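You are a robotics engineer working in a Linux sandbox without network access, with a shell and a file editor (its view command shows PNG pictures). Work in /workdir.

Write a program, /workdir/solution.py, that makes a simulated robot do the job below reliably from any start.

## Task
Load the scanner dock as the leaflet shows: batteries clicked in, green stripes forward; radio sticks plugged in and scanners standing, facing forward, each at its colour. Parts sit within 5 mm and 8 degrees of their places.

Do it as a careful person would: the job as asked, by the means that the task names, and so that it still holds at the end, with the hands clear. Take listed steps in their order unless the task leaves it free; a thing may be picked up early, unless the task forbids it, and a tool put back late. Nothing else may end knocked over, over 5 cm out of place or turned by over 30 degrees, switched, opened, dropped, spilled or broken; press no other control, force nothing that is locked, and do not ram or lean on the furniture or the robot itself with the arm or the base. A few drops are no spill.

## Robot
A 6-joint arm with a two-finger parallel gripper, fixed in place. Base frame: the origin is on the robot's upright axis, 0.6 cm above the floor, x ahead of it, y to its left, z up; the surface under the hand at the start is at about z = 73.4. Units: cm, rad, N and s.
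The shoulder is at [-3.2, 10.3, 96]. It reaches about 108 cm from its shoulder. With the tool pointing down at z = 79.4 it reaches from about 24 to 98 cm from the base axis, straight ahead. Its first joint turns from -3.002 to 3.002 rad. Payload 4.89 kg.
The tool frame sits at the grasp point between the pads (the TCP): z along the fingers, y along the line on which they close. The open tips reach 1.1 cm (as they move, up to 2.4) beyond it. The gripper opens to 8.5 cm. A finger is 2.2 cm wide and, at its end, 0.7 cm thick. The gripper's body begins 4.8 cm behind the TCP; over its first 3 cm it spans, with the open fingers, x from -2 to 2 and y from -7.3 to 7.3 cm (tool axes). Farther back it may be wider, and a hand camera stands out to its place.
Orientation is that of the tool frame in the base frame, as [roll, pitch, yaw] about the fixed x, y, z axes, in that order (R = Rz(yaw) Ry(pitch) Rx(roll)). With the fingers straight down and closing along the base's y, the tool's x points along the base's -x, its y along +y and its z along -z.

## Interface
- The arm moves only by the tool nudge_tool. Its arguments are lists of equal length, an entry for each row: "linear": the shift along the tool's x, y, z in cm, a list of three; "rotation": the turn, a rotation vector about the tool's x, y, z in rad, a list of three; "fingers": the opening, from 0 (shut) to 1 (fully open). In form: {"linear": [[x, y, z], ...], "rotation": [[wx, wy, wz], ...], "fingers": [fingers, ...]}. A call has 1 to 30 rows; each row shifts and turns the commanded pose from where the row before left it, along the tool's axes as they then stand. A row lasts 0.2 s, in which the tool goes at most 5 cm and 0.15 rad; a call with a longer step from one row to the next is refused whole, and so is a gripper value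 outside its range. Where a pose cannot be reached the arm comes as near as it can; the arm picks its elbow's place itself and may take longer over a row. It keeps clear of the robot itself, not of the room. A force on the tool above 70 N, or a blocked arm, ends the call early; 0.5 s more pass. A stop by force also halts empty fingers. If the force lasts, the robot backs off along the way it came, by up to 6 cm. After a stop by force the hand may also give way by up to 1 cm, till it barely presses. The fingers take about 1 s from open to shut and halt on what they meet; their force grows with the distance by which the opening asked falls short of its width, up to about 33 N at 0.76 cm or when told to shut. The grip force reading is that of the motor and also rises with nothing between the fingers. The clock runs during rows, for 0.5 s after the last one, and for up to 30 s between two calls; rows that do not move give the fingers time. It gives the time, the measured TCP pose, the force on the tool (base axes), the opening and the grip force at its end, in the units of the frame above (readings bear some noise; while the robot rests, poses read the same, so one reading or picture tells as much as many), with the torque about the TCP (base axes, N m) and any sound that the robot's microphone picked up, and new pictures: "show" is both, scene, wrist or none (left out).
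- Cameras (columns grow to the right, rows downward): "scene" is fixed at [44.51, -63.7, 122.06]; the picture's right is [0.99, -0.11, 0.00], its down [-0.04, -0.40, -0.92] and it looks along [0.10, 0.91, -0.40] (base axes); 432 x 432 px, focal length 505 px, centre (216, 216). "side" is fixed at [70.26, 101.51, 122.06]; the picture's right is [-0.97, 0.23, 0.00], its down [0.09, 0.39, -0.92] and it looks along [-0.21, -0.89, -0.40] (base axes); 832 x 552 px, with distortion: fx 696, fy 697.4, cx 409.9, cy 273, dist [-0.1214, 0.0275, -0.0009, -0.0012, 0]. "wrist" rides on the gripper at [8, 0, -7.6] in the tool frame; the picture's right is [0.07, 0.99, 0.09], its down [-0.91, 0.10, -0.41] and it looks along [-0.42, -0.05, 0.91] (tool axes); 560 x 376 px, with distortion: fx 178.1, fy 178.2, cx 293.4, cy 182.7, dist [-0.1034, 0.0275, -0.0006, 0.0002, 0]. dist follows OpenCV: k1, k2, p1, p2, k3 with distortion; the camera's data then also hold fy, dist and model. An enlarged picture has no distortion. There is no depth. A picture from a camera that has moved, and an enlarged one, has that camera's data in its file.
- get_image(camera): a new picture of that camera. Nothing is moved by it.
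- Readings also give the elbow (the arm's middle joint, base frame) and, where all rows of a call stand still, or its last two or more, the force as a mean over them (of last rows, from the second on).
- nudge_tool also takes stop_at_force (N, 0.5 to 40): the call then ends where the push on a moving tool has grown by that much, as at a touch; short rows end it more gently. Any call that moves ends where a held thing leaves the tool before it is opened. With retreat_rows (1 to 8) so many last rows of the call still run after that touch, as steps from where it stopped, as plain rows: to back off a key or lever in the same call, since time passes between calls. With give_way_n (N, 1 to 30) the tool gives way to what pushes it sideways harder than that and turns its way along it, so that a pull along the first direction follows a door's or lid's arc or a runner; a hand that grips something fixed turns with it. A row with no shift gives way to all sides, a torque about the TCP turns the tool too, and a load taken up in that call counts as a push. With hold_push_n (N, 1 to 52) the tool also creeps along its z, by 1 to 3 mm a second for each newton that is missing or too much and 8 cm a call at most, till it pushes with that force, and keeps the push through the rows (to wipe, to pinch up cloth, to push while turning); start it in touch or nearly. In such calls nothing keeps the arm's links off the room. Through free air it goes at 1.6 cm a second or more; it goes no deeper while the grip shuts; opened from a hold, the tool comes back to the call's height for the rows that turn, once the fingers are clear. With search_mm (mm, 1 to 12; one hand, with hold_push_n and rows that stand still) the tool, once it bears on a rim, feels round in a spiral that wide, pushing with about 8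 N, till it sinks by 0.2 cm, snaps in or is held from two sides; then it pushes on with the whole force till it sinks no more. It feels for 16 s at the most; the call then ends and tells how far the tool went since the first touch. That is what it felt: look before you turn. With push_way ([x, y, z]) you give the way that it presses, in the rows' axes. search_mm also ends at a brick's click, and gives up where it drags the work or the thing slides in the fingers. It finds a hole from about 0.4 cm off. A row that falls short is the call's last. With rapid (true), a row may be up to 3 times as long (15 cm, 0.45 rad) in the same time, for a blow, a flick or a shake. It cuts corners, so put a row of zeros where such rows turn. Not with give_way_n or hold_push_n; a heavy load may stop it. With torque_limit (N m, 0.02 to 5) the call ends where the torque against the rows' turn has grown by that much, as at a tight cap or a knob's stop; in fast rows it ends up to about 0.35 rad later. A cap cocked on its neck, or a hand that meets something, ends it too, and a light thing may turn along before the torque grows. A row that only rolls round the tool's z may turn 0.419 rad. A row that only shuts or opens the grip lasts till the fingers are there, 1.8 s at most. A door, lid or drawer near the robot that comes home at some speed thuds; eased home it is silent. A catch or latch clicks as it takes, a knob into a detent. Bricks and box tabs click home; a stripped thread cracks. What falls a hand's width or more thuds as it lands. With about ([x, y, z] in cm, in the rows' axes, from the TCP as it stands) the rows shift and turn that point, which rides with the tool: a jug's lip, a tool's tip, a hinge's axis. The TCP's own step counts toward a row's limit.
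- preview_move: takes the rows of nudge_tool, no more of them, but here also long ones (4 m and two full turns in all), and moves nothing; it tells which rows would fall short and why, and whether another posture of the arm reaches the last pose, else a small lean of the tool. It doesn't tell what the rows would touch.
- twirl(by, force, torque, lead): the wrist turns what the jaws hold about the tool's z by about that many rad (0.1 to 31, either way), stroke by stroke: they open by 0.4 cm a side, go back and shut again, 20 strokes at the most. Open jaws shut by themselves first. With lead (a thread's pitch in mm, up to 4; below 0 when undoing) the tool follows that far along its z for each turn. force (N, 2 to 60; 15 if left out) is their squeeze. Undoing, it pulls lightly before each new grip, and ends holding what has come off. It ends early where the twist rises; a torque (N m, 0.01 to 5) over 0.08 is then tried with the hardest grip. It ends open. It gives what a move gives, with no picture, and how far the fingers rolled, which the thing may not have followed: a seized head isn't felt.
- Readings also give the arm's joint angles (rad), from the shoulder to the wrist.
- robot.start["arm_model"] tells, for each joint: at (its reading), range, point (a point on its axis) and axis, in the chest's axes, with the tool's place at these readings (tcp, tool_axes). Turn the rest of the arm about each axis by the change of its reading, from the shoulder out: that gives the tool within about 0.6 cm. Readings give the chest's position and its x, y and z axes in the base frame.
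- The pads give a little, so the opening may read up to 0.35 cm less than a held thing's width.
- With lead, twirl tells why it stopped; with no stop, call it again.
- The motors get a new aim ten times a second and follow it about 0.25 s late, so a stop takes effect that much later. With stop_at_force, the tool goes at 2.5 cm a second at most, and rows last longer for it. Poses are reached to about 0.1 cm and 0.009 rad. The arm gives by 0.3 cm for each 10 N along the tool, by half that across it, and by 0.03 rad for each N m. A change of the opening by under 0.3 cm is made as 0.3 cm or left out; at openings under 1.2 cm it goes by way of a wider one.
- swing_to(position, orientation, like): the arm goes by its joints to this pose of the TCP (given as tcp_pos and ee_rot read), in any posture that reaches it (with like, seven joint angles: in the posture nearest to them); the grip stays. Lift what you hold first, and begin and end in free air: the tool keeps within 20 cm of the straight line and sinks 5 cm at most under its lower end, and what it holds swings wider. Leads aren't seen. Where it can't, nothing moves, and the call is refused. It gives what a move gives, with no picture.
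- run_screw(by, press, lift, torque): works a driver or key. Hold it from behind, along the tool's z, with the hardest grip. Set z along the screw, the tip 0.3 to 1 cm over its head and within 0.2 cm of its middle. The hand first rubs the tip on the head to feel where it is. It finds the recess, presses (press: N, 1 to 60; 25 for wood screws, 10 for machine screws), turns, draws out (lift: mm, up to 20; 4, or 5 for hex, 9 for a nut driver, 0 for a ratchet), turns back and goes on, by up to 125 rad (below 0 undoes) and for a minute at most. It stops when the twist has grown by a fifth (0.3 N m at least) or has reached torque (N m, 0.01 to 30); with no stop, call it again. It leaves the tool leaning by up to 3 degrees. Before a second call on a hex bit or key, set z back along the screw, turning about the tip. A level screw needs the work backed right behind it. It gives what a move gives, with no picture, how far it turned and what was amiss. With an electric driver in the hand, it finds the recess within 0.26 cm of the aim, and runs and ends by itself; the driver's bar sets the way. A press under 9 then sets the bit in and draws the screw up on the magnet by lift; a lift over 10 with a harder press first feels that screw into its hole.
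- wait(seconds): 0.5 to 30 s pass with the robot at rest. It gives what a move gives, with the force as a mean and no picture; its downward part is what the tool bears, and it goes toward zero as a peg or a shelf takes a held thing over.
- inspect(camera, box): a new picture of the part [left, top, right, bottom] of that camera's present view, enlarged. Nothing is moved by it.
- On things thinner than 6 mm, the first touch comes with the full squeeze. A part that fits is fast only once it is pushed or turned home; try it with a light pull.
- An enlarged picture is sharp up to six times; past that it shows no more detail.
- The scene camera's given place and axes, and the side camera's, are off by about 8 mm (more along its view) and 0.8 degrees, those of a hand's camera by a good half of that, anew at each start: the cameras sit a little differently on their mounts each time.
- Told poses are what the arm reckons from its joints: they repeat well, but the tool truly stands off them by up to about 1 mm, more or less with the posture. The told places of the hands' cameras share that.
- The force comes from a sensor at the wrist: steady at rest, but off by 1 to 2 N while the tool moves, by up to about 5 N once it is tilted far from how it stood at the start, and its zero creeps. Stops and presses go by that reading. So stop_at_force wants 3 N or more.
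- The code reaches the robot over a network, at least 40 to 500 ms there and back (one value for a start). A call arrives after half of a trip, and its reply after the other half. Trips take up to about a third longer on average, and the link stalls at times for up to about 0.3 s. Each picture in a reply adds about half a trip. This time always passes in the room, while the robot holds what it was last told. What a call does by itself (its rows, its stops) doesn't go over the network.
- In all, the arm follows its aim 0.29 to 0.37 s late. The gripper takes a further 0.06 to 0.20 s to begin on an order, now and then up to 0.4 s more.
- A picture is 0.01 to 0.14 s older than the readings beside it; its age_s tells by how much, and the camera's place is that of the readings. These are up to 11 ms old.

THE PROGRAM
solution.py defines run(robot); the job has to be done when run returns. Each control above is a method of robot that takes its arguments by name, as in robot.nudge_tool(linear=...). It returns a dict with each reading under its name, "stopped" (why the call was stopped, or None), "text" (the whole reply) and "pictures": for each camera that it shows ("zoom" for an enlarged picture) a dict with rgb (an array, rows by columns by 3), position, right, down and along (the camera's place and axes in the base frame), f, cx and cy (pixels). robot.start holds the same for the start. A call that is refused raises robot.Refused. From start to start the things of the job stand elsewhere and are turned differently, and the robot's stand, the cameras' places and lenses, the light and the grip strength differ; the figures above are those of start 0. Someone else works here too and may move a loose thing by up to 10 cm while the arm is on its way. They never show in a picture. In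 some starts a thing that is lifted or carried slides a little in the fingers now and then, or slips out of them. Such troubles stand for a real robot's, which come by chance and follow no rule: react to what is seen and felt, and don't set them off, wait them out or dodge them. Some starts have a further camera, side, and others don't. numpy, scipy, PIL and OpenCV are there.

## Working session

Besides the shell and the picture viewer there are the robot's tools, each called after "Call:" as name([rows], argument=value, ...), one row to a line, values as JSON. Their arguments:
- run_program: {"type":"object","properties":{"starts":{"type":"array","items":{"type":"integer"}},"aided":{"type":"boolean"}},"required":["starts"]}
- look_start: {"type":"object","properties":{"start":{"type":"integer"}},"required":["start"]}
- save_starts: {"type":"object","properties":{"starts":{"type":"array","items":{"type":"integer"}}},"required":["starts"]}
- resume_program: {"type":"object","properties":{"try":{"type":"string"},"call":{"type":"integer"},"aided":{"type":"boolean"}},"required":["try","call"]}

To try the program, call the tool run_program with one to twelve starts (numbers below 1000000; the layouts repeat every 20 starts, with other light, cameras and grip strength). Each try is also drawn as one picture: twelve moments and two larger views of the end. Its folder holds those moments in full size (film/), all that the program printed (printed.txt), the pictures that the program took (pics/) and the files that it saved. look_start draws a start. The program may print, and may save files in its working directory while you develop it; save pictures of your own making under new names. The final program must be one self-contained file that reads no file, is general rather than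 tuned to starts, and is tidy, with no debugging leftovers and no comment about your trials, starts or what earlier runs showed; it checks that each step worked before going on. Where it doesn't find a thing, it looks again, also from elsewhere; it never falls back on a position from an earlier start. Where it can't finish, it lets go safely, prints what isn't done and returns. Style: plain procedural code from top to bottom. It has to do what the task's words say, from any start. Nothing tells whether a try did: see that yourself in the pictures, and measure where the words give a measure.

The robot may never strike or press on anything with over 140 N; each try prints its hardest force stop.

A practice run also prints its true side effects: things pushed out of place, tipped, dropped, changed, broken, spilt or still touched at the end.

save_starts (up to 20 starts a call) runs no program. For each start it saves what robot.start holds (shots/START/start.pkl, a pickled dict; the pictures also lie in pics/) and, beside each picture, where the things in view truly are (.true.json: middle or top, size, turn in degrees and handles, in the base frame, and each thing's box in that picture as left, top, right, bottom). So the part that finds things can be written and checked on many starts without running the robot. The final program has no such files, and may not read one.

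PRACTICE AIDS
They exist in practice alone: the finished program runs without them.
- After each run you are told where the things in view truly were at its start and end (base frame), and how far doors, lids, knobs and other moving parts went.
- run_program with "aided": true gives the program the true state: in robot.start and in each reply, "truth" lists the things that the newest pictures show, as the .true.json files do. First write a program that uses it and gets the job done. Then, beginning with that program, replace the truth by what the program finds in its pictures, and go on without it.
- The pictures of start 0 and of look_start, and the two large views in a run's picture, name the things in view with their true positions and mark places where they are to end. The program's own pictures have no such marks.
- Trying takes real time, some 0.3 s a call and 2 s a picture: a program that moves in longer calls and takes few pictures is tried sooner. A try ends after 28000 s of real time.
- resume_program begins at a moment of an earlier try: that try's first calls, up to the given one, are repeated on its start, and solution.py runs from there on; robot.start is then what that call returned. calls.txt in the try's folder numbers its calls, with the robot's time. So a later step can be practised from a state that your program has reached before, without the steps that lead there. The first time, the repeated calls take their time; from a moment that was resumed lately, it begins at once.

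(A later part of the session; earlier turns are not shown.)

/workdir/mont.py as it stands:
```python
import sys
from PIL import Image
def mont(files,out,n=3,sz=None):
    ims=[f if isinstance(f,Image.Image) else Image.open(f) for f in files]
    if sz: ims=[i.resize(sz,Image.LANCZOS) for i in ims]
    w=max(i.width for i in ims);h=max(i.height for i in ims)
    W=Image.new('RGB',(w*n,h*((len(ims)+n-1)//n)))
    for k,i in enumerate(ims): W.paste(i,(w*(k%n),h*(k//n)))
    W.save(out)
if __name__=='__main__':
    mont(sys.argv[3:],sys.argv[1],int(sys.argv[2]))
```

```bash
cd /workdir && sed -n 420,800p core.py
```

```text
        if reachable(job, pose) and overhang(job, pose) < 2 and not collides(job, pose, [job["opening"]], 2):
            break
    return within_reach(job, pose)


def look_from(job, pose, point, radius):
    travel(job, pose)
    return look(job, point, radius)


# ---------------------------------------------------------------- fitting models to views

def project(job, view, points):
    seen = apply(inv(view["camera"] @ job["mount_error"]), points)
    return seen[..., :2] / np.maximum(seen[..., 2:], 0.1) * view["f"] + view["centre"]


def read(image, pixels):
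    index = np.clip(np.rint(pixels).astype(int), 0, np.array(image.shape[1::-1]) - 1)
    return image[index[..., 1], index[..., 0]]


def read_colour(view, pixels, colours):
    index = np.clip(np.rint(pixels).astype(int), 0, np.array(view["image"].shape[1::-1]) - 1)
    return view["colours"][colours, index[..., 1], index[..., 0]]


def in_picture(view, pixels):
    return ((pixels > 3) & (pixels < np.array(view["image"].shape[1::-1]) - 4)).all(axis=-1)


def hidden(points, eye, pose, boxes):
    """Which of the points lie behind one of the boxes, as seen from the eye."""
    back = inv(pose)
    points = apply(back, points)[:, None, None]
    shares = (boxes - points) / (apply(back, eye) - points + 1e-9)
    enter, leave = shares.min(axis=2).max(axis=2), shares.max(axis=2).min(axis=2)
    return (np.minimum(leave, 0.8) > np.maximum(enter, 0)).any(axis=1)


def outline(thing, eye, soft_edges):
    """Points on the edges of a thing that face the eye: place, direction, outward way and colour within."""
    rot, eye = thing["pose"][:3, :3], apply(inv(thing["pose"]), eye)
    edges = np.vstack([s["edges"] for s in thing["solids"]] + thing["marks"])
    flat = np.arange(len(edges)) >= sum(len(s["edges"]) for s in thing["solids"])
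    point, along, a, b, radius = edges[:, :3], edges[:, 3:6], edges[:, 6:9], edges[:, 9:12], edges[:, 12]
    over_a, over_b = ((eye - point) * a).sum(axis=1), ((eye - point) * b).sum(axis=1)
    sees_a, sees_b = over_a > radius, over_b > radius
    graze = np.arccos(np.minimum(radius / np.hypot(over_a, over_b), 1))
    angle = np.where(sees_a & sees_b, np.pi / 4, np.arctan2(over_b, over_a) + np.where(sees_a, graze, -graze))
    angle = np.where(flat, np.pi / 2, angle)[:, None]
    outward = np.cos(angle) * a + np.sin(angle) * b
    shown = np.where(soft_edges | (radius == 0), sees_a | sees_b, sees_a ^ sees_b)
    shown = np.where(flat, over_a > 0.2 * norm(eye - point, axis=1), shown)
    point = apply(thing["pose"], point + radius[:, None] * outward)
    return np.column_stack([point, along @ rot.T, outward @ rot.T, edges[:, 13]])[shown]


def visible_edges(job, view, group, soft_edges=False):
    """The outline of a group of things, less what is hidden: points, their normals in the picture, colours."""
    eye = (view["camera"] @ job["mount_error"])[:3, 3]
    edges = np.vstack([outline(thing, eye, soft_edges) for thing in group])
    edges = edges[in_picture(view, project(job, view, edges[:, :3]))]
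    edges = edges[~hidden(edges[:, :3], eye, view["tool"], hand_boxes(view["width"] + 0.1))]
    for thing in {**job["things"], **{thing["name"]: thing for thing in group}}.values():
        edges = edges[~hidden(edges[:, :3], eye, thing["pose"], thing["opaque"])]
    pixels = project(job, view, edges[:, :3])
    normals = unit(project(job, view, edges[:, :3] + 0.01 * edges[:, 3:6]) - pixels)[:, ::-1] * (1, -1)
    outward = project(job, view, edges[:, :3] + 0.01 * edges[:, 6:9]) - pixels
    normals[(normals * outward).sum(axis=1) < 0] *= -1
    return edges[:, :3], normals, edges[:, 9].astype(int)


def edge_gaps(job, view, thing, reach):
    """Points of a thing's outline, their normals, and how many pixels off the pictured edge lies (or nan)."""
    points, normals, colours = visible_edges(job, view, [thing])
    if not len(points):
        return points, normals, np.zeros(0)
    reach = max(3, round(reach * view["f"] / norm(points.mean(axis=0) - view["camera"][:3, 3])))
    steps = np.arange(-reach - 3, reach + 3.1, 0.5)
    comb = project(job, view, points)[:, None] + steps[:, None] * normals[:, None]
    sideways = normals[:, None, ::-1] * (1, -1)
    profile = np.mean([cv2.remap(view["image"], (comb + k * sideways).astype(np.float32), None, cv2.INTER_LINEAR,
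                                 borderMode=cv2.BORDER_REPLICATE) for k in (-3, -1.5, 0, 1.5, 3)], axis=0)
    slope = norm(profile[:, 7:-3] - profile[:, 3:-7], axis=2)
    before, here, after = slope[:, :-2], slope[:, 1:-1], slope[:, 2:]
    fit = read_colour(view, comb, colours[:, None])
    inner, outer, steps = fit[:, :-12], fit[:, 12:], steps[6:-6]
    peak = (here >= before) & (here > after) & (here > max(1.5 * view["grain"], 0.02)) & (inner > 0.4)
    merit = peak * np.sqrt(here) * inner * (1 - 0.6 * outer) * np.exp(-(steps / reach) ** 2)
    best = np.arange(len(points)), merit.argmax(axis=1)
    bend = np.minimum(before[best] - 2 * here[best] + after[best], -1e-6)
    gaps = steps[best[1]] + 0.25 * (before[best] - after[best]) / bend
    return points, normals, np.where(merit[best] > 0, gaps, np.nan)


def support(job, thing, views):
    """The share of a thing's outline that the views bear out."""
    gaps = np.concatenate([edge_gaps(job, view, thing, 0)[2] for view in views])
    return (np.abs(gaps) < 1.6).sum() / (len(gaps) + 4)


def edge_equations(job, view, thing, reach):
    """How each gap shrinks as the thing moves (own axes) and as the camera moves, and the gaps."""
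    points, normals, gaps = edge_gaps(job, view, thing, reach)
    found = ~np.isnan(gaps)
    points, normals, gaps = points[found], normals[found], gaps[found]
    camera = view["camera"] @ job["mount_error"]
    seen = apply(inv(camera), points)
    scale = view["f"] / seen[:, 2:]
    pull = np.column_stack([normals, -(normals * seen[:, :2]).sum(axis=1) / seen[:, 2]]) * scale
    own_pull = pull @ camera[:3, :3].T @ thing["pose"][:3, :3]
    lever = (points - middle(thing)) @ thing["pose"][:3, :3]
    return np.column_stack([own_pull, np.cross(lever, own_pull), -pull, -np.cross(seen, pull), gaps, scale])


def refine(job, thing, views, spread, reach=0.4, mount_spread=(1e-6,) * 6):
    """Fit a thing's pose to the views. The spread says how far it may shift and turn along its own axes."""
    stiffness = 1 / np.square([*spread, *mount_spread])
    pivot, moved = thing["solids"][0]["centre"], np.zeros(12)
    for reach in np.geomspace(reach, 0.06, 7):
        table = np.vstack([edge_equations(job, view, thing, reach) for view in views])
        slopes, gaps, tolerance = table[:, :12], table[:, 12], np.maximum(0.3 * reach * table[:, 13], 0.7)
        step = np.zeros(12)
        for _ in range(8):
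            weighted = slopes.T / (1 + ((gaps - slopes @ step) / tolerance) ** 2) / tolerance ** 2
            step = np.linalg.solve(weighted @ slopes + np.diag(stiffness), weighted @ gaps - stiffness * moved)
        moved += step
        set_pose(job, thing, thing["pose"] @ shift(step[:3]) @ turn_about(pivot, step[3:6]))
        job["mount_error"] = job["mount_error"] @ shift(step[6:9]) @ turn(step[9:])
    return support(job, thing, views)


def rough_scores(job, group, views, offsets, slack):
    """How well the views match the group when it is shifted by each offset, give or take the slack."""
    total, count = np.zeros(len(offsets)), 8
    for view in views:
        points, normals, colours = visible_edges(job, view, group, soft_edges=True)
        margin = normals * max(1.5, slack * view["f"] / norm(middle(group[0]) - view["camera"][:3, 3]))
        pixels = project(job, view, points + offsets[:, None])
        inner, outer = read(view["image"], pixels - margin), read(view["image"], pixels + margin)
        contrast = ramp(norm(inner - outer, axis=2) / (norm(inner, axis=2) + 0.1), 0.03, 0.25)
        total += (contrast * read_colour(view, pixels - margin, colours)).sum(axis=1)
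        count += len(points)
    return total / count


def unmarked(thing):
    """The thing without the marks whose side is not known beforehand."""
    return dict(thing, marks=[]) if thing["kind"] == "battery" else dict(thing)


def placed(group, change):
    return [dict(thing, pose=change @ thing["pose"]) for thing in group]


def detect(job, group, views, spots, step):
    """Slide and spin a group of things over the spots; give the best matches as (score, change of pose)."""
    probes = [(apply(thing["pose"], s["centre"]), s["colour"], s["half"].min())
              for thing in group for s in thing["solids"][:1 if thing["kind"] in POCKETS else None]
              if s["colour"] < GREEN]
    probes.sort(key=lambda probe: -probe[1])
    pivot, centre = probes[0][0], spots.mean(axis=0)
    masks = [(point, view, colour_mask(view, colour, size, centre)) for point, colour, size in probes for view in views]
    spots = spots * (1, 1, 0) + pivot[2] * Z
    corners = np.vstack([apply(thing["pose"], box_points(thing["boxes"])) for thing in group])
    turns = int(np.clip(4 * norm((corners - pivot)[:, :2], axis=1).max() / step, 16, 200))
    matches = []
    for yaw in np.linspace(0, 2 * np.pi, turns, endpoint=False):
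        spin, left = turn(yaw * Z) @ shift(-pivot), spots
        for point, view, mask in masks:
            left = left[read(mask, project(job, view, left + apply(spin, point))) > 0]
        tiles = np.round((left - centre)[:, :2] / 8) @ (1, 1000)
        for tile in np.unique(tiles):
            near = left[tiles == tile]
            seed = near.mean(axis=0)
            scores = rough_scores(job, placed(group, shift(seed) @ spin), views, near - seed, 0.7 * step)
            matches.append((scores.max(), shift(near[scores.argmax()]) @ spin))
    return sorted(matches, key=lambda match: -match[0])


def colour_mask(view, colour, size, place):
    """Where the view shows the colour, with gaps of about that size filled in. Parts may cover what is dark."""
    width = 2 * int(1.5 * size * view["f"] / norm(place - view["camera"][:3, 3])) + 1
    mask = (view["colours"][[DARK, YELLOW, BLUE] if colour == DARK else [colour]].max(axis=0) > 0.5).astype(np.uint8)
    mask = cv2.morphologyEx(mask, cv2.MORPH_CLOSE, np.ones((width, width), np.uint8))
    return np.pad(mask[1:-1, 1:-1], 1)


# ---------------------------------------------------------------- finding the dock, tray and holder

FLAT_ON_TABLE = (1, 1, 0.002, 0.0002, 0.0002, 0.1)
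NEAR_THE_TABLE = (1, 1, 0.05, 0.0002, 0.0002, 0.1)
AT_ANY_HEIGHT = (1, 1, 2, 0.0002, 0.0002, 0.1)
FREE = (0.3, 0.3, 0.3, 0.1, 0.1, 0.1)


def stocked(job, kind):
    """The ways in which a fixture may be filled, each as a group of things."""
    if kind in job["things"]:
        return [[job["things"][kind], *contents(job, job["things"][kind])]]
    fixture, groups = new_thing(kind, kind, pose=shift(job["table"] * Z)), []
    for colours in ((YELLOW, BLUE), (BLUE, YELLOW))[:1 if kind == "dock" else 2]:
        group = [fixture]
        for part_kind, (home, pockets) in POCKETS.items():
            for number, pocket in enumerate(pockets if home == kind else []):
                colour = DARK if part_kind == "battery" else colours[number]
                name = f"{COLOUR_NAMES[colour]} {part_kind}" if colour != DARK else f"battery {number + 1}"
                group.append(new_thing(name, part_kind, colour, fixture["pose"] @ shift((*pocket, POCKET_FLOOR)), kind))
        groups.append(group)
    return groups


def match_fixture(job, kind, view, centre, radius):
    """The fixture and its contents as they stand in the view, or None."""
    spots = area_round(centre, radius, 0.5)
    matches = [(score, placed(group, change)) for group in stocked(job, kind)
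               for score, change in detect(job, list(map(unmarked, group)), [view], spots, 0.5)[:1]]
    score, group = max(matches, key=lambda match: match[0], default=(0, None))
    if score < 0.35:
        return None
    trial_job = dict(job, things={**job["things"], **{thing["name"]: thing for thing in group}})
    share = refine(trial_job, group[0], [view], FLAT_ON_TABLE if job["calibrated"] else AT_ANY_HEIGHT, 1.0)
    return group if share > 0.5 else None


def find_fixture(job, kind, view, centre):
    """If a fixture shows in a wide view, make sure of it from above, and note it with its contents."""
    group = match_fixture(job, kind, view, centre, 40)
    if group:
        centre = np.mean([middle(thing) for thing in group], axis=0)
        view = look_from(job, vantage(job, centre, [], 26, pitches=(-0.3, -0.6)), centre, 15)
        group = match_fixture(job, kind, view, centre, 20)
    for thing in group or []:
        job["things"].setdefault(thing["name"], thing)["pose"] = thing["pose"]
    return bool(group)


def survey(job, kinds):
    """Look over the table from high up, from one place after another, until these fixtures are found."""
    base, missing = job["arm"]["base"] * (1, 1, 0), list(kinds)
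    known = job["things"].get(kinds[0], job["things"].get("dock"))
    first = heading((known["pose"] if known else job["tool"])[:3, 3] - base)
    for radius, swing in product((74, 62), (0, -0.4, 0.4, -0.8, 0.8, -1.2, 1.2, -1.6, 1.6)):
        bearing = np.clip(first, -1.1, 1.1) + swing
        if abs(bearing) < 1.25:
            centre = base + apply(turn(bearing * Z), (radius, 0, job["table"]))
            pose = vantage(job, centre, [bearing + np.pi], 38, pitches=[(54 - radius) / 60])
            view = look_from(job, pose, centre, 25)
            missing = [kind for kind in missing if not find_fixture(job, kind, view, centre)]
            if not missing:
                return
    raise LookupError("could not find the " + " and the ".join(missing))


def calibrate(job):
    """View the dock from several sides to learn the table's height and how the camera truly sits."""
    dock = job["things"]["dock"]
    centre = apply(dock["pose"], (0, 0, 4))
    yaw = heading(job["arm"]["base"] - centre)
    views = [look_from(job, vantage(job, centre, [yaw + swing], height, pitches=[pitch]), centre, 11)
             for swing, height, pitch in ((0, 28, 0), (1.5, 15, 0), (0, 15, -0.5), (0, 12, 0), (-1.7, 15, 0))]
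    job["mount_error"] = np.eye(4)
    for reach in (1.2, 0.3):
        refine(job, dock, views, AT_ANY_HEIGHT, reach, mount_spread=(0.5, 0.5, 0.5, 0.01, 0.01, 0.01))
    job["table"] = dock["pose"][2, 3]
    job["calibrated"] = min(support(job, dock, [view]) for view in views) > 0.5


def find_everything(job):
    for _ in range(3):
        survey(job, ["dock"])
        calibrate(job)
        if job["calibrated"]:
            break
    else:
        raise RuntimeError("the views of the dock do not agree")
    survey(job, ["tray", "holder"])
    dock, tray, holder = (job["things"][kind]["pose"][:3, 3] for kind in FIXTURE_SIZES)
    behind = unit(np.cross(holder - tray, Z))
    behind *= np.sign(behind @ (dock - job["arm"]["base"]))
    job["leaflet"] = (dock + 10 * behind, unit(behind - 0.5 * Z))


# ---------------------------------------------------------------- finding a part

def nearby_matches(job, part, views, pivot, rotations, offsets, slack):
    """For each rotation about the pivot, the part at the offset that matches the views best; best first."""
    matches = []
    for rotation in rotations:
        swing = turn_about(apply(part["pose"], pivot), rotation)
        scores = rough_scores(job, placed([part], swing), views, offsets, slack)
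        scores -= 0.02 * norm(offsets, axis=1) + 0.2 * norm(rotation)
        matches.append((scores.max(), *placed([part], shift(offsets[scores.argmax()]) @ swing)))
    return [thing for _, thing in sorted(matches, key=lambda match: -match[0])]


def best_fit(job, trials, views, spread, reach):
    """Refine each trial pose of a part; give the best one's support and that trial."""
    fits = [(refine(job, trial, views, spread, reach), trial) for trial in trials]
    return max(fits, key=lambda fit: fit[0], default=(0, None))


def fit_level(job, part, views):
    """Fit the part as resting squarely on the face that it is nearest to resting on."""
    axis = np.abs(part["pose"][2, :3]).argmax()
    up = part["pose"][:3, axis] * np.sign(part["pose"][2, axis])
    trials = placed([part], turn_about(middle(part), swing_between(up, Z)))
    return best_fit(job, trials, views, (0.3, 0.3, 0.3, *(0.015 + 0.1 * np.eye(3)[axis])), 0.4)


def fit_part(job, part, views):
    """Fit a part near its noted pose, or leaning there, and settle which way round it is."""
    ticks, leans = np.linspace(-0.8, 0.8, 9), np.linspace(-0.36, 0.36, 7)
    near = nearby_matches(job, unmarked(part), views, 0 * Z, [0 * Z], grid(ticks, ticks, [0]), 0.15)
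    share, trial = fit_level(job, near[0], views)
    if share < 0.75:
        offsets = grid(1.5 * ticks, 1.5 * ticks, np.arange(-0.6, 2.8, 0.3))
        near += nearby_matches(job, unmarked(part), views, 0 * Z, grid(leans, leans, [0]), offsets, 0.25)[:6]
        leaning_share, leaning = best_fit(job, near, views, FREE, 0.6)
        if leaning_share > share + 0.1:
            share, trial = leaning_share - 0.1, leaning
    if share < 0.5:
        return False
    flips = {"battery": (0 * Z, Z, X, Y), "stick": (0 * Z, X), "scanner": (0 * Z,)}[part["kind"]]
    turned = [dict(part, pose=trial["pose"] @ turn_about(part["solids"][0]["centre"], np.pi * axis)) for axis in flips]
    evidence = stripe_share if part["kind"] == "battery" else support
    part["pose"] = max(turned, key=lambda thing: evidence(job, thing, views) + 0.05 * (thing is turned[0]))["pose"]
    part["front_known"] = part["kind"] != "battery" or stripe_share(job, part, views) > 0.4
    if part["kind"] == "battery" and part["front_known"]:
        refine(job, part, views, (0.1, 0.1, 0.1, 0.01, 0.01, 0.01), 0.15)
    return True


def stripe_share(job, battery, views):
    """How much of a battery's stripe shows green in the best of the views."""
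    shares = []
    for view in views:
        points, normals, colours = visible_edges(job, view, [battery])
        pixels = (project(job, view, points) - 3 * normals)[colours == GREEN]
        shares.append(read_colour(view, pixels, GREEN).sum() / len(battery["marks"][0]))
    return max(shares)


def look_from_two_sides(job, point, aside, height, radius):
    inward = heading(job["arm"]["base"] - point)
    yaws = sorted(heading(aside) + np.array([-np.pi, np.pi]) / 2, key=lambda yaw: -np.cos(yaw - inward))
    return [look_from(job, vantage(job, point + way * aside, yaws, height), point, radius) for way in (-1, 1)]


def crosswise(job, point):
    """The level direction across the line from the robot to the point."""
    return unit(np.cross(Z, point - job["arm"]["base"]))


def examine(job, part):
    """View a part closely from two sides and measure its pose. Tell whether it is there."""
    pose = part["pose"]
    standing = pose[2, 2] > 0.8
    point = apply(pose, GRIP_POINTS[part["kind"]] if standing else part["boxes"].reshape(-1, 3).mean(axis=0))
    if part["kind"] == "scanner":
        views = look_from_two_sides(job, point, 5 * crosswise(job, point), *((11, 7) if standing else (16, 10)))
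    else:
        faces = pose[:3, 1] if abs(pose[2, 1]) < 0.7 else crosswise(job, point)
        views = look_from_two_sides(job, point, 9 * unit(faces * (1, 1, 0)), 9, 5)
    return fit_part(job, part, views)


def without_known_edges(job, part, view):
    """The view with no colour along the edges of other things, so that these cannot pass for the part's."""
    keep = np.ones(view["image"].shape[:2], np.float32)
    for pixel in project(job, view, visible_edges(job, view, others(job, part))[0]):
        cv2.circle(keep, pixel.round().astype(int).tolist(), 4, 0, -1)
    colours = view["colours"].copy()
    colours[DARK] *= keep
    return dict(view, colours=colours)


def match_fallen(job, part, views, centre, slopes):
    """The part as it lies or leans at one of these slopes on the table or on a fixture, or None."""
    step, faces = {"battery": (0.4, 2), "stick": (0.3, 2), "scanner": (0.7, 4)}[part["kind"]]
```

```bash
cd /workdir && sed -n 800,1140p core.py; cat dev.py drop.py
```

```text
    step, faces = {"battery": (0.4, 2), "stick": (0.3, 2), "scanner": (0.7, 4)}[part["kind"]]
    spots = area_round(centre, 20, step)
    fixtures = [job["things"][kind] for kind in FIXTURE_SIZES]
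    floors = [(0, spots[~inside(fixtures, spots, -1)])]
    floors += [(FIXTURE_SIZES[fixture["kind"]][2], spots[inside([fixture], spots, 0)]) for fixture in fixtures]
    matches = []
    for face, slope, (floor, area) in product(range(faces), np.radians(slopes), floors):
        if part["kind"] == "scanner":
            area = spots
        if len(area):
            group = [dict(unmarked(part), pose=resting(part, lying(face, slope), (job["table"] + floor) * Z))]
            matches += [(score, *placed(group, change)) for score, change in detect(job, group, views, area, step)]
    trials = (trial for _, trial in sorted(matches, key=lambda match: -match[0]) if vacant(job, part, trial["pose"]))
    share, trial = best_fit(job, islice(trials, 25), views, FREE, 1.5 * step)
    return trial if share > 0.5 and vacant(job, part, trial["pose"]) else None


def vacant(job, part, pose):
    """Whether no other part is where this part would be at that pose."""
    parts = [thing for thing in others(job, part) if thing["kind"] in POCKETS]
    return not inside(parts, apply(pose, box_points(part["opaque"], 5)), -0.3).any()


def find_part(job, part):
    """Measure a part where it was left; else find its fixture anew; else search all round for it."""
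    if examine(job, part):
        return
    if part["stands_in"]:
        survey(job, [part["stands_in"]])
        if examine(job, part):
            return
    last = np.append(middle(part)[:2], job["table"] + 1.3)
    ring = [last + apply(turn(bearing * Z), 20 * crosswise(job, last)) for bearing in np.radians((90, 0, 180, 270))]
    for centre in [last, *ring]:
        views = look_from_two_sides(job, centre, 10 * crosswise(job, centre), 30, 20)
        views = [without_known_edges(job, part, view) for view in views]
        for slopes in ((0, 90), (20, 40, 60, -20, -40, -60, -90)):
            trial = match_fallen(job, part, views, centre, slopes)
            if trial:
                part["pose"], part["stands_in"] = trial["pose"], None
                if examine(job, part):
                    return
    raise LookupError("could not find the " + part["name"])


# ---------------------------------------------------------------- choosing a grip

def grips(part):
    """Ways to hold a part: cost, the tool's pose in the part's frame, and the width between the pads."""
    for cost, point, axis, width in HOLDS[part["kind"]]:
        frame = turn(swing_between(Y, axis))
        for yaw, pitch, depth in product((0, np.pi), np.radians(range(-180, 180, 15)), (1.0, 0.5, 0.1, -0.2, -0.6)):
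            pose = shift(point) @ frame @ hand_down(yaw, pitch) @ shift((depth - finger_reach(width)) * Z)
            yield cost + 6 * (1 - depth), pose, width


def strain(job, pose):
    """How awkward it is to take or leave a part with the tool at this pose; infinite where it cannot be done."""
    if pose[2, 2] > -0.45 or not (reachable(job, pose) and reachable(job, shift(5 * Z) @ pose)):
        return np.inf
    return 0.1 * posture(job, pose)[1] ** 2 + overhang(job, pose) + 10 * np.arccos(min(-pose[2, 2], 1))


def ways(job, part, targets):
    """For each target that the part can be brought to, easiest first: grip, width, opening and target."""
    options, served = [], set()
    for grip_cost, grip, width in grips(part):
        start = part["pose"] @ grip
        taking = grip_cost + strain(job, start)
        for opening in (min(width + 2.4, FULL_OPENING), width + 1.2) if taking < np.inf else ():
            if not collides(job, start, (width, opening), 0.1, part):
                for number, target in enumerate(targets):
                    end = target_pose(job, target) @ grip
                    if end[2, 2] < -0.95 or not target["clicks"]:
                        options.append((taking + strain(job, end) + width - opening, number, end, grip, width, opening))
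    for cost, number, end, grip, width, opening in sorted(options, key=lambda option: option[0]):
        if cost < np.inf and number not in served and not collides(job, end, (width, opening), 0.1, part):
            served.add(number)
            yield grip, width, opening, targets[number]


def target_pose(job, target):
    return job["things"][target["fixture"]]["pose"] @ target["place"]


def new_target(fixture, place, depth, clicks=False):
    return {"fixture": fixture, "place": place, "depth": depth, "clicks": clicks}


def vacant_targets(job, part, fixture, places, depth, clicks=False):
    targets = [new_target(fixture, place, depth, clicks) for place in places]
    return [target for target in targets if vacant(job, part, target_pose(job, target))]


def either_way_round(places):
    return [place @ turn(angle * Z) for place in places for angle in (0, np.pi)]


def seats(job, part):
    """Where a part belongs in the dock."""
    side = -1 if part["colour"] == YELLOW else 1
    if part["kind"] == "battery":
        return vacant_targets(job, part, "dock", [shift((x, 3.2, 3.2)) for x in (-5.4, 0, 5.4)], 2.6, clicks=True)
    if part["kind"] == "stick":
        port = shift((5.5 * side, -3.6, 2.3)) @ turn(np.pi / 2 * Z)
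        return vacant_targets(job, part, "dock", either_way_round([port]), 0.9, clicks=True)
    return vacant_targets(job, part, "dock", [shift((12.4 * side, 2.2, 3.2))], 3.4)


def standing_places(job, part):
    """Pockets and cups in which a part can stand while the hand takes a new grip."""
    home, pockets = POCKETS[part["kind"]]
    places = either_way_round([shift((*pocket, POCKET_FLOOR)) for pocket in pockets])
    targets = vacant_targets(job, part, home, places, FIXTURE_SIZES[home][2] - POCKET_FLOOR)
    if part["kind"] == "scanner":
        cups = either_way_round([shift((x, 2.2, 3.2)) for x in (-12.4, 12.4)])
        targets += vacant_targets(job, part, "dock", cups, 3.4)
    return targets


def lying_places(job, part):
    """Places to lay a part down facing another way: on the tray, on the dock's front, or where it is."""
    spots = [("tray", (x, 0, 2.6)) for x in (0, -5, 5)] + [("dock", (0, -3.2, 3.2))]
    if part["kind"] == "scanner":
        here = apply(inv(job["things"]["dock"]["pose"]) @ part["pose"], (0, -2, 9)) * (1, 1, 0)
        spots = [("dock", spot) for spot in area_round(here, 6, 6)]
    targets = []
    for (fixture, spot), face, yaw in product(spots, range(4), np.radians(range(0, 360, 45))):
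        target = new_target(fixture, resting(part, turn(yaw * Z) @ lying(face), spot), 0)
        points = apply(shift(0.7 * Z) @ target_pose(job, target), box_points(part["boxes"], 5))
        if not inside(others(job, part), points, 0.5).any():
            targets.append(target)
    return targets


def plan(job, part):
    """The next move for a part: into its seat, else stood up for a new grip, else laid down more handily."""
    for way in ways(job, part, seats(job, part) if part["front_known"] else []):
        return way
    for places, next_places in ((standing_places, seats), (lying_places, standing_places)):
        for way in ways(job, part, places(job, part)):
            if any(ways(job, dict(part, pose=target_pose(job, way[-1])), next_places(job, part))):
                return way
    raise LookupError("found no way to grip the " + part["name"])


# ---------------------------------------------------------------- taking and placing

def pick(job, part, grip, width, opening):
    """Grip the part and draw it straight up."""
    job["opening"] = opening
    travel(job, part["pose"] @ grip @ shift(-4.5 * Z))
    view = look(job, middle(part), part["solids"][0]["half"].max() + 2)
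    if refine(job, part, [view], (0.03, 0.03, 0.02, 0.003, 0.003, 0.01), 0.2) < 0.35:
        raise RuntimeError("it is no longer where it was seen")
    goal = part["pose"] @ grip
    if feel_towards(job, goal, 10) and norm(job["tool"][:3, 3] - goal[:3, 3]) > 0.4:
        raise RuntimeError("the fingers met something on the way down")
    set_fingers(job, 0.0)
    if abs(job["width"] - width) > 0.45:
        raise RuntimeError("the fingers did not close on it properly")
    part["in_hand"], part["gripped_width"] = between_pads(grip, inv(job["tool"]) @ part["pose"]), job["width"]
    job["held"], part["clicked"] = part, False
    move(job, shift(5 * Z) @ job["tool"], pace=1.0)


def between_pads(grip, in_hand):
    """The nearest pose in which the part lies flat and centred between the pads."""
    axis, centre = (in_hand @ grip)[:3, 1], (in_hand @ grip)[:3, 3]
    return shift(-centre[1] * Y) @ turn_about(centre, swing_between(axis, Y)) @ in_hand


def check_grip(job):
    """Measure how the part now sits in the fingers: it may have slid down, or been pushed askew. Give the view."""
    part, tool = job["held"], job["tool"]
    view = look(job, middle(part), part["solids"][0]["half"].max() + 2)
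    pivot, drops = apply(inv(part["in_hand"]), Z), np.arange(-2, 1.01, 0.1)
    to_own_axes = np.kron(np.eye(2), np.abs(part["in_hand"][:3, :3].T))
    slid = nearby_matches(job, part, [view], pivot, [0 * Z], np.outer(drops, Z), 0.08)
    share, trial = best_fit(job, [dict(part), *slid], [view], to_own_axes @ (0.02, 0.05, 0.3, 0.003, 0.015, 0.003), 0.2)
    offsets = grid(np.arange(-0.5, 0.51, 0.1), [0], drops) @ np.array([tool[:3, 0], tool[:3, 1], Z])
    askew = nearby_matches(job, part, [view], pivot, np.outer(np.arange(-0.42, 0.43, 0.06), tool[:3, 1]), offsets, 0.08)
    askew_share, askew = best_fit(job, askew[:3], [view], to_own_axes @ (0.1, 0.05, 0.3, 0.003, 0.03, 0.003), 0.2)
    if askew_share > share + 0.15:
        share, trial = askew_share, askew
    if share > 0.35:
        part["pose"], part["in_hand"] = trial["pose"], inv(tool) @ trial["pose"]
    return view


def hover(job, target):
    """Bring the held part over the target, and measure both afresh from there."""
    part, fixture = job["held"], job["things"][target["fixture"]]
    for _ in range(3):
        goal = target_pose(job, target)
        aside = -4 * goal[:3, 1] if part["kind"] == "battery" and target["clicks"] else 0 * Z
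        travel(job, shift((target["depth"] + 3) * Z + aside) @ goal @ inv(part["in_hand"]))
        close = check_grip(job)
        if not target["depth"]:
            return
        wide = look(job, (goal[:3, 3] + middle(fixture)) / 2, 9)
        trial = dict(fixture, name="trial")
        if refine(dict(job, things={**job["things"], fixture["name"]: trial}), trial, [wide, close], NEAR_THE_TABLE) > 0.55:
            set_pose(job, fixture, trial["pose"])
            return
        survey(job, [target["fixture"]])
    raise RuntimeError("lost sight of the " + target["fixture"])


def height_over(job, target):
    return job["held"]["pose"][2, 3] - target_pose(job, target)[2, 3]


def is_home(job, target):
    return job["held"]["clicked"] if target["clicks"] else height_over(job, target) < 0.5


def press_home(job, target):
    """Press the held part down, harder step by step for as long as it yields. Tell whether it went home."""
    for force in (9, 18, 27, 36, 44, 52) if target["clicks"] else (6, 12):
        before = height_over(job, target)
        if is_home(job, target) or before < -0.3:
            break
        run_rows(job, [job["aim"]] * 4, hold_push_n=force, push_way=(-job["tool"][2, :3]).tolist())
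        if force > 9 and height_over(job, target) > before - 0.04:
            break
        if not target["clicks"] and height_over(job, target) < before - 0.2:
            feel_towards(job, shift((-0.7 - height_over(job, target)) * Z) @ job["tool"], 8, pace=0.2)
    return is_home(job, target)


def insert(job, target):
    """Lower the held part into the target. Where it catches on the rim, lift it and try beside that."""
    part, depth = job["held"], target["depth"]
    nudge = 0.14 if part["kind"] == "stick" else 0.2
    for count, (along, across) in enumerate(SEARCH_PATTERN):
        if count % 3 == 0:
            hover(job, target)
        sideways = job["tool"][:3, 1]
        beside = nudge * (along * np.cross(Z, sideways) + across * sideways)
        goal = shift(beside) @ target_pose(job, target) @ inv(part["in_hand"])
        for height in (depth + 2.5, depth + 1) if count % 3 == 0 else [height_over(job, target)]:
            move(job, shift(height * Z) @ goal, pace=1.5)
        part["clicked"] = False
        feel_towards(job, shift(-0.7 * Z) @ goal, 5, pace=0.2)
        if press_home(job, target):
            return
        noted, reckoned = part["in_hand"], height_over(job, target)
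        check_grip(job)
        if norm((part["in_hand"] - noted)[:3, 3]) < 0.3:
            part["in_hand"] = noted
            if abs(reckoned) < 0.12:
                return
        move(job, shift((max(depth - reckoned, 0) + 0.6) * Z) @ job["tool"], pace=0.5)
    raise RuntimeError("it would not go in")


def let_go(job, opening):
    """Open the fingers and draw them back."""
    job["held"] = None
    set_fingers(job, opening)
    move(job, within_reach(job, job["tool"] @ shift(-5 * Z)), pace=1.5)


def put_back(job, pose):
    """Lower the held part to the pose that it was taken from, until it bears on something."""
    goal = pose @ inv(job["held"]["in_hand"])
    travel(job, shift(5 * Z) @ goal)
    feel_towards(job, shift(-0.5 * Z) @ goal, 5)


def transfer(job, part, grip, width, opening, target):
    """Carry the part to the target. Whatever happens, the hand ends empty and the part's place is noted."""
    home, fixture = part["pose"], part["stands_in"]
    part["stands_in"] = None
    try:
        pick(job, part, grip, width, opening)
        insert(job, target)
    except (RuntimeError, LookupError, job["robot"].Refused):
        if job["held"]:
            put_back(job, home)
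        raise
    finally:
        places = [(home, fixture), (target_pose(job, target), target["fixture"])]
        distances = [norm((pose - part["pose"])[:2, 3]) for pose, _ in places]
        if min(distances) < 3:
            part["pose"], part["stands_in"] = places[int(distances[1] < distances[0] + 0.5)]
        else:
            part["pose"] = shift((job["table"] - part["pose"][2, 3]) * Z) @ part["pose"]
        let_go(job, opening)


def seat_error(job, part):
    """How far a part is from its seat: the distance of its foot or its middle, and the angle."""
    points = np.array([0 * Z, part["boxes"][:, 1, 2].max() / 2 * Z])
    errors = [inv(target_pose(job, target)) @ part["pose"] for target in seats(job, part)]
    errors = [(norm(apply(error, points) - points, axis=1).max(), norm(rotation_of(error))) for error in errors]
    return min(errors, key=sum, default=(np.inf, np.inf))


def is_seated(job, part):
    distance, angle = seat_error(job, part)
    return distance < 0.35 and angle < np.radians(6) and part["front_known"]


def load(job, part):
    """Bring one part to its seat. Tell whether it was seen to sit there."""
    for attempts_left in reversed(range(8)):
        try:
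            find_part(job, part)
            if is_seated(job, part):
                return True
            if attempts_left:
                transfer(job, part, *plan(job, part))
        except (RuntimeError, job["robot"].Refused) as trouble:
            print(f"{part['name']}: {trouble}")
        except LookupError as trouble:
            print(trouble)
            break
    return False


def run(robot):
    start = robot.start
    lens, tool = start["pictures"]["wrist"], tool_pose(start)
    job = {"robot": robot, "arm": arm_dimensions(start), "tool": tool, "aim": tool, "width": start["width"],
           "opening": FULL_OPENING, "held": None, "lens": lens, "white": white_of(lens["rgb"]),
           "mount": inv(tool) @ camera_pose(lens), "mount_error": np.eye(4), "calibrated": False,
           "table": ROUGH_TABLE_HEIGHT, "things": {}, "leaflet": None}
    find_everything(job)
    for kind in POCKETS:
        parts = [thing for thing in job["things"].values() if thing["kind"] == kind]
        parts.sort(key=lambda part: norm(middle(part) - job["arm"]["base"]))
        for part in parts:
            if not load(job, part):
                print(part["name"], "NOT DONE")


# ======== dev wrapper
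import pickle as _pk, time as _time, traceback as _tb
_D={'pics':[], 'truth':{}, 'job':None,'t':0}
def _log(*a):
    with open('out.txt','a') as f: print('%6.1f'%_D['t'],*a,file=f)
_KNOWN=('t:','tcp_pos','ee_rot','ft_force','mean force','wrist_torque','width','grip_force','joint','elbow','chest')
_TN={'dock':'scanner dock','tray':'battery holder','holder':'scanner holder','yellow stick':'yellow radio stick','blue stick':'blue radio stick','yellow scanner':'yellow stocktake scanner','blue scanner':'blue stocktake scanner'}
_TC={'dock':(0,0,3.3),'tray':(0,0,1.3),'holder':(0,0,1.7),'stick':(0,0,2.45),'battery':(0,0,3.3),'scanner':(0,-2.08,7.95)}
def _err(th):
    c=apply(th['pose'],_TC[th['kind']]); s='%s yaw %.1f tilt %.1f'%(np.round(c,2),np.degrees(heading(th['pose'][:3,0])),np.degrees(np.arccos(min(1,th['pose'][2,2]))))
    ts=[t for t in _D['truth'] if t['name']==_TN.get(th['name'],'scanner battery')]
    if not ts: return s
    t=min(ts,key=lambda t:norm(c-t['centre']))
    return s+' ERR %s yaw %.1f truetilt %s'%(np.round(c-t['centre'],2),(np.degrees(heading(th['pose'][:3,0]))-t['yaw']+180)%360-180,t['tilt'])
def _wrap(name,after=None,before=None):
    f=globals()[name]
    def g(*a,**k):
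        if before: before(*a,**k)
        r=f(*a,**k)
        if after: after(r,*a,**k)
        return r
    globals()[name]=g
def _snapshot(job):
    j={k:v for k,v in job.items() if k not in('robot','lens','things','held')}
    j['things']={n:{k:v for k,v in t.items() if k not in('solids','marks')} for n,t in job['things'].items()}
    j['held']=job['held']['name'] if job['held'] else None
    return j
def _a_rows(r,job,poses,**k):
    _D['t']=r['t']
    x=[('TOUCH' if 'as much as was asked' in l else l) for l in r['text'].split('\n') if not l.startswith(_KNOWN)]
    if x or 'hold_push_n' in k: _log('      rows',{a:b for a,b in k.items() if a!='push_way'},r['tcp_pos'],r['ft_force'],r['width'],x, '%s h=%.2f'%(np.round((job['held']['pose']-target_pose(job,_D['target']))[:3,3]*(1,1,0)@job['tool'][:3,:2],2),height_over(job,_D['target'])) if job['held'] and 'target' in _D else '')
_wrap('run_rows',_a_rows)
_wrap('develop',lambda r,job,p:_D['pics'].append((p,_snapshot(job),_D['truth'])))
_wrap('refine',lambda r,job,th,views,*a,**k:_D.setdefault('sup',[]).append(round(float(r),2)))
def _sup():
    s=_D.pop('sup',[])
    return 'pic%d sup%s'%(len(_D['pics'])-1,s if len(s)<6 else [s[0],'..',max(s[1:])])
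_wrap('detect',lambda r,job,g,*a:_D.setdefault('det',[]).append(round(float(r[0][0]),2) if r else None))
_wrap('find_fixture',lambda r,job,kind,*a:_log('find',kind,r,_D.pop('det',[]),_sup(),_err(job['things'][kind]) if r else ''))
_wrap('match_fallen',lambda r,job,p,v,c,sl:_log('fallen',len(sl),max(filter(None,_D.pop('det',[])),default=0),_sup(),_err(r) if r else None,'cpu %.0f'%_time.process_time()))
_wrap('calibrate',lambda r,job:_log('calib',job['calibrated'],_sup(),np.round(job['mount_error'][:3,3],2),np.round(rotation_of(job['mount_error']),4),_err(job['things']['dock'])))
_wrap('examine',lambda r,job,p:_log('examine',p['name'],r,p.get('front_known'),_sup(),_err(p),'seat %.2f %.3f'%seat_error(job,p)))
_wrap('plan',lambda r,job,p:_log('   plan pitch %.0f width %.1f open %.1f'%(np.degrees(np.arcsin(np.clip(r[0][2,0],-1,1))),r[1],r[2]),r[3]['fixture'],np.round(r[3]['place'][:3,3],1),[np.round([*posture(job,e),overhang(job,e)],1).tolist() for e in (p['pose']@r[0],target_pose(job,r[3])@r[0])]))
def _ih(p): return '%s %s'%(np.round(p['in_hand'][:3,3],2),np.round(np.degrees(p['in_hand'][:2,2]),1))
_wrap('pick',lambda r,job,p,*a:_log('   picked',_sup(),job['width'],_ih(p)))
_wrap('check_grip',lambda r,job:_log('   grip',_sup(),_ih(job['held']),_err(job['held'])))
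_wrap('hover',lambda r,job,t:_log('   hover',_sup(),_err(job['things'][t['fixture']]) if t['fixture'] in job['things'] else ''),lambda job,t:_D.update(target=t))
_wrap('insert',lambda r,job,t:_log('   inserted',job['held']['clicked'],'h=%.2f'%height_over(job,t)))
import builtins as _b
def print(*a,**k):
    _b.print(*a,**k)
    if not k: _log('PRINT',*a)
_run=run
def run(robot):
    class R:
        start=robot.start; Refused=robot.Refused
        def __getattr__(s,n):
            def f(**k):
                r=getattr(robot,n)(**k)
                if 'left the tool' in str(r.get('stopped')) or (r.get('heard') and n!='nudge_tool'): _log('!!!',n,r.get('tcp_pos'),r.get('stopped'),r.get('heard'))
                if r.get('truth'): _D['truth']=r['truth']
                return r
            return f
    t=_time.process_time()
    try: _run(R())
    except Exception: _log(_tb.format_exc()); print('CRASH')
    _log('cpu',_time.process_time()-t)
    _pk.dump(_D['pics'],open('views.pkl','wb'))


# ======== dev fault injection
_hover=hover
_rng=None
def hover(job,target):
    global _rng
    if _rng is None: _rng=np.random.default_rng(int(job['table']*1e4))
    part=job['held']
    if part['kind'] in _DROP and not part.get('_dropped'):
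        part['_dropped']=True
        goal=shift((target['depth']+3)*Z)@target_pose(job,target)@inv(part['in_hand'])
        h=skyline(job,job['tool'][:3,3],goal[:3,3])+2.5+hang(job,goal)
        up=lambda p: within_reach(job,shift(max(h-p[2,3],0)*Z)@p)
        move(job,up(job['tool']))
        poses=line(job,job['aim'],up(goal),4)[:30]
        run_rows(job,poses[:_rng.integers(1,len(poses)+1)])
        job['held']=None; set_fingers(job,job['width']+1)
        raise RuntimeError('DROPPED at %s'%np.round(part['pose'][:3,3],1))
    return _hover(job,target)
```

```bash
cd /workdir && cat vw.py ed.py chk.py; python vw.py 016_start23 28:30 56:58 94:97 && ls runs/016_start23
```

```text
# offline viewer for views.pkl
import pickle, sys, numpy as np, cv2, importlib
from PIL import Image
import core as C
from mont import mont
def load(run): return pickle.load(open(f'runs/{run}/views.pkl','rb'))
def mkjob(snap):
    job=dict(snap); job['things']={}
    for n,t in snap['things'].items():
        th=C.new_thing(n,t['kind'],t['colour']); th.update(t); job['things'][n]=th
    job['held']=job['things'].get(snap['held']) if snap['held'] else None
    return job
def mkview(P,i):
    return C.develop(mkjob(P[i][1]),P[i][0])
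def overlay(job,view,rgb,things,label=''):
    im=np.ascontiguousarray(rgb).copy()
    for th in things:
        pts,nr,gaps=C.edge_gaps(job,view,th,0)
        if len(pts)==0: continue
        px=C.project(job,view,pts)
        for p,g in zip(px,gaps):
            col=(255,0,0) if np.isnan(g) else (0,255,0) if abs(g)<1.6 else (255,0,255)
            cv2.circle(im,(int(round(p[0])),int(round(p[1]))),1,col,-1)
    cv2.putText(im,label,(4,16),cv2.FONT_HERSHEY_SIMPLEX,0.5,(255,0,0),1)
    return Image.fromarray(im)
if __name__=='__main__':
    P=load(sys.argv[1]); ims=[]
    for a in sys.argv[2:]:
        i,*j=map(int,a.split(':')); j=j[0] if j else min(i+1,len(P)-1)
        if j<0: ims.append(overlay(None,None,P[i][0]['rgb'],[],str(i))); continue
        job=mkjob(P[j][1]); ims.append(overlay(job,mkview(P,i),P[i][0]['rgb'],job['things'].values(),str(i)))
    mont(ims,'v.png',min(len(ims),2 if len(ims)<=4 else 3))
import re
s=open('core.py').read()
def rep(a,b,n=1):
    global s
    assert s.count(a)==n,(s.count(a),a)
    s=s.replace(a,b)
def func(name,new):
    global s
    m=re.search(r'^def %s\(.*?(?=\n\n\n|\n?\Z)'%name,s,re.S|re.M); assert m,name
    s=s[:m.start()]+new.strip('\n')+s[m.end():] if new else s[:m.start()]+s[m.end()+3:]
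def save(): open('core.py','w').write(s)
# offline: redo fit_part on stored views
from vw import *
import time
P=load('012_start4'); job=mkjob(P[50][1]); part=job['things']['blue scanner']
t=time.time(); print(C.fit_part(job,part,[mkview(P,49),mkview(P,50)]),time.time()-t,C.support(job,part,[mkview(P,49),mkview(P,50)]))
print(C.apply(part['pose'],(0,-2.08,7.95)),np.degrees(np.arccos(part['pose'][2,2])))
t=time.time(); w=C.plan(job,part); print(np.round(w[0],2),w[1:3],time.time()-t)
P=load('012_start15'); job=mkjob(P[71][1]); part=job['things']['blue scanner']
t=time.time(); w=C.plan(job,part); print(np.round(w[0],2),w[1:],time.time()-t)
calls.txt
film
film.png
out.txt
pics
printed.txt
solution.py
views.pkl
```

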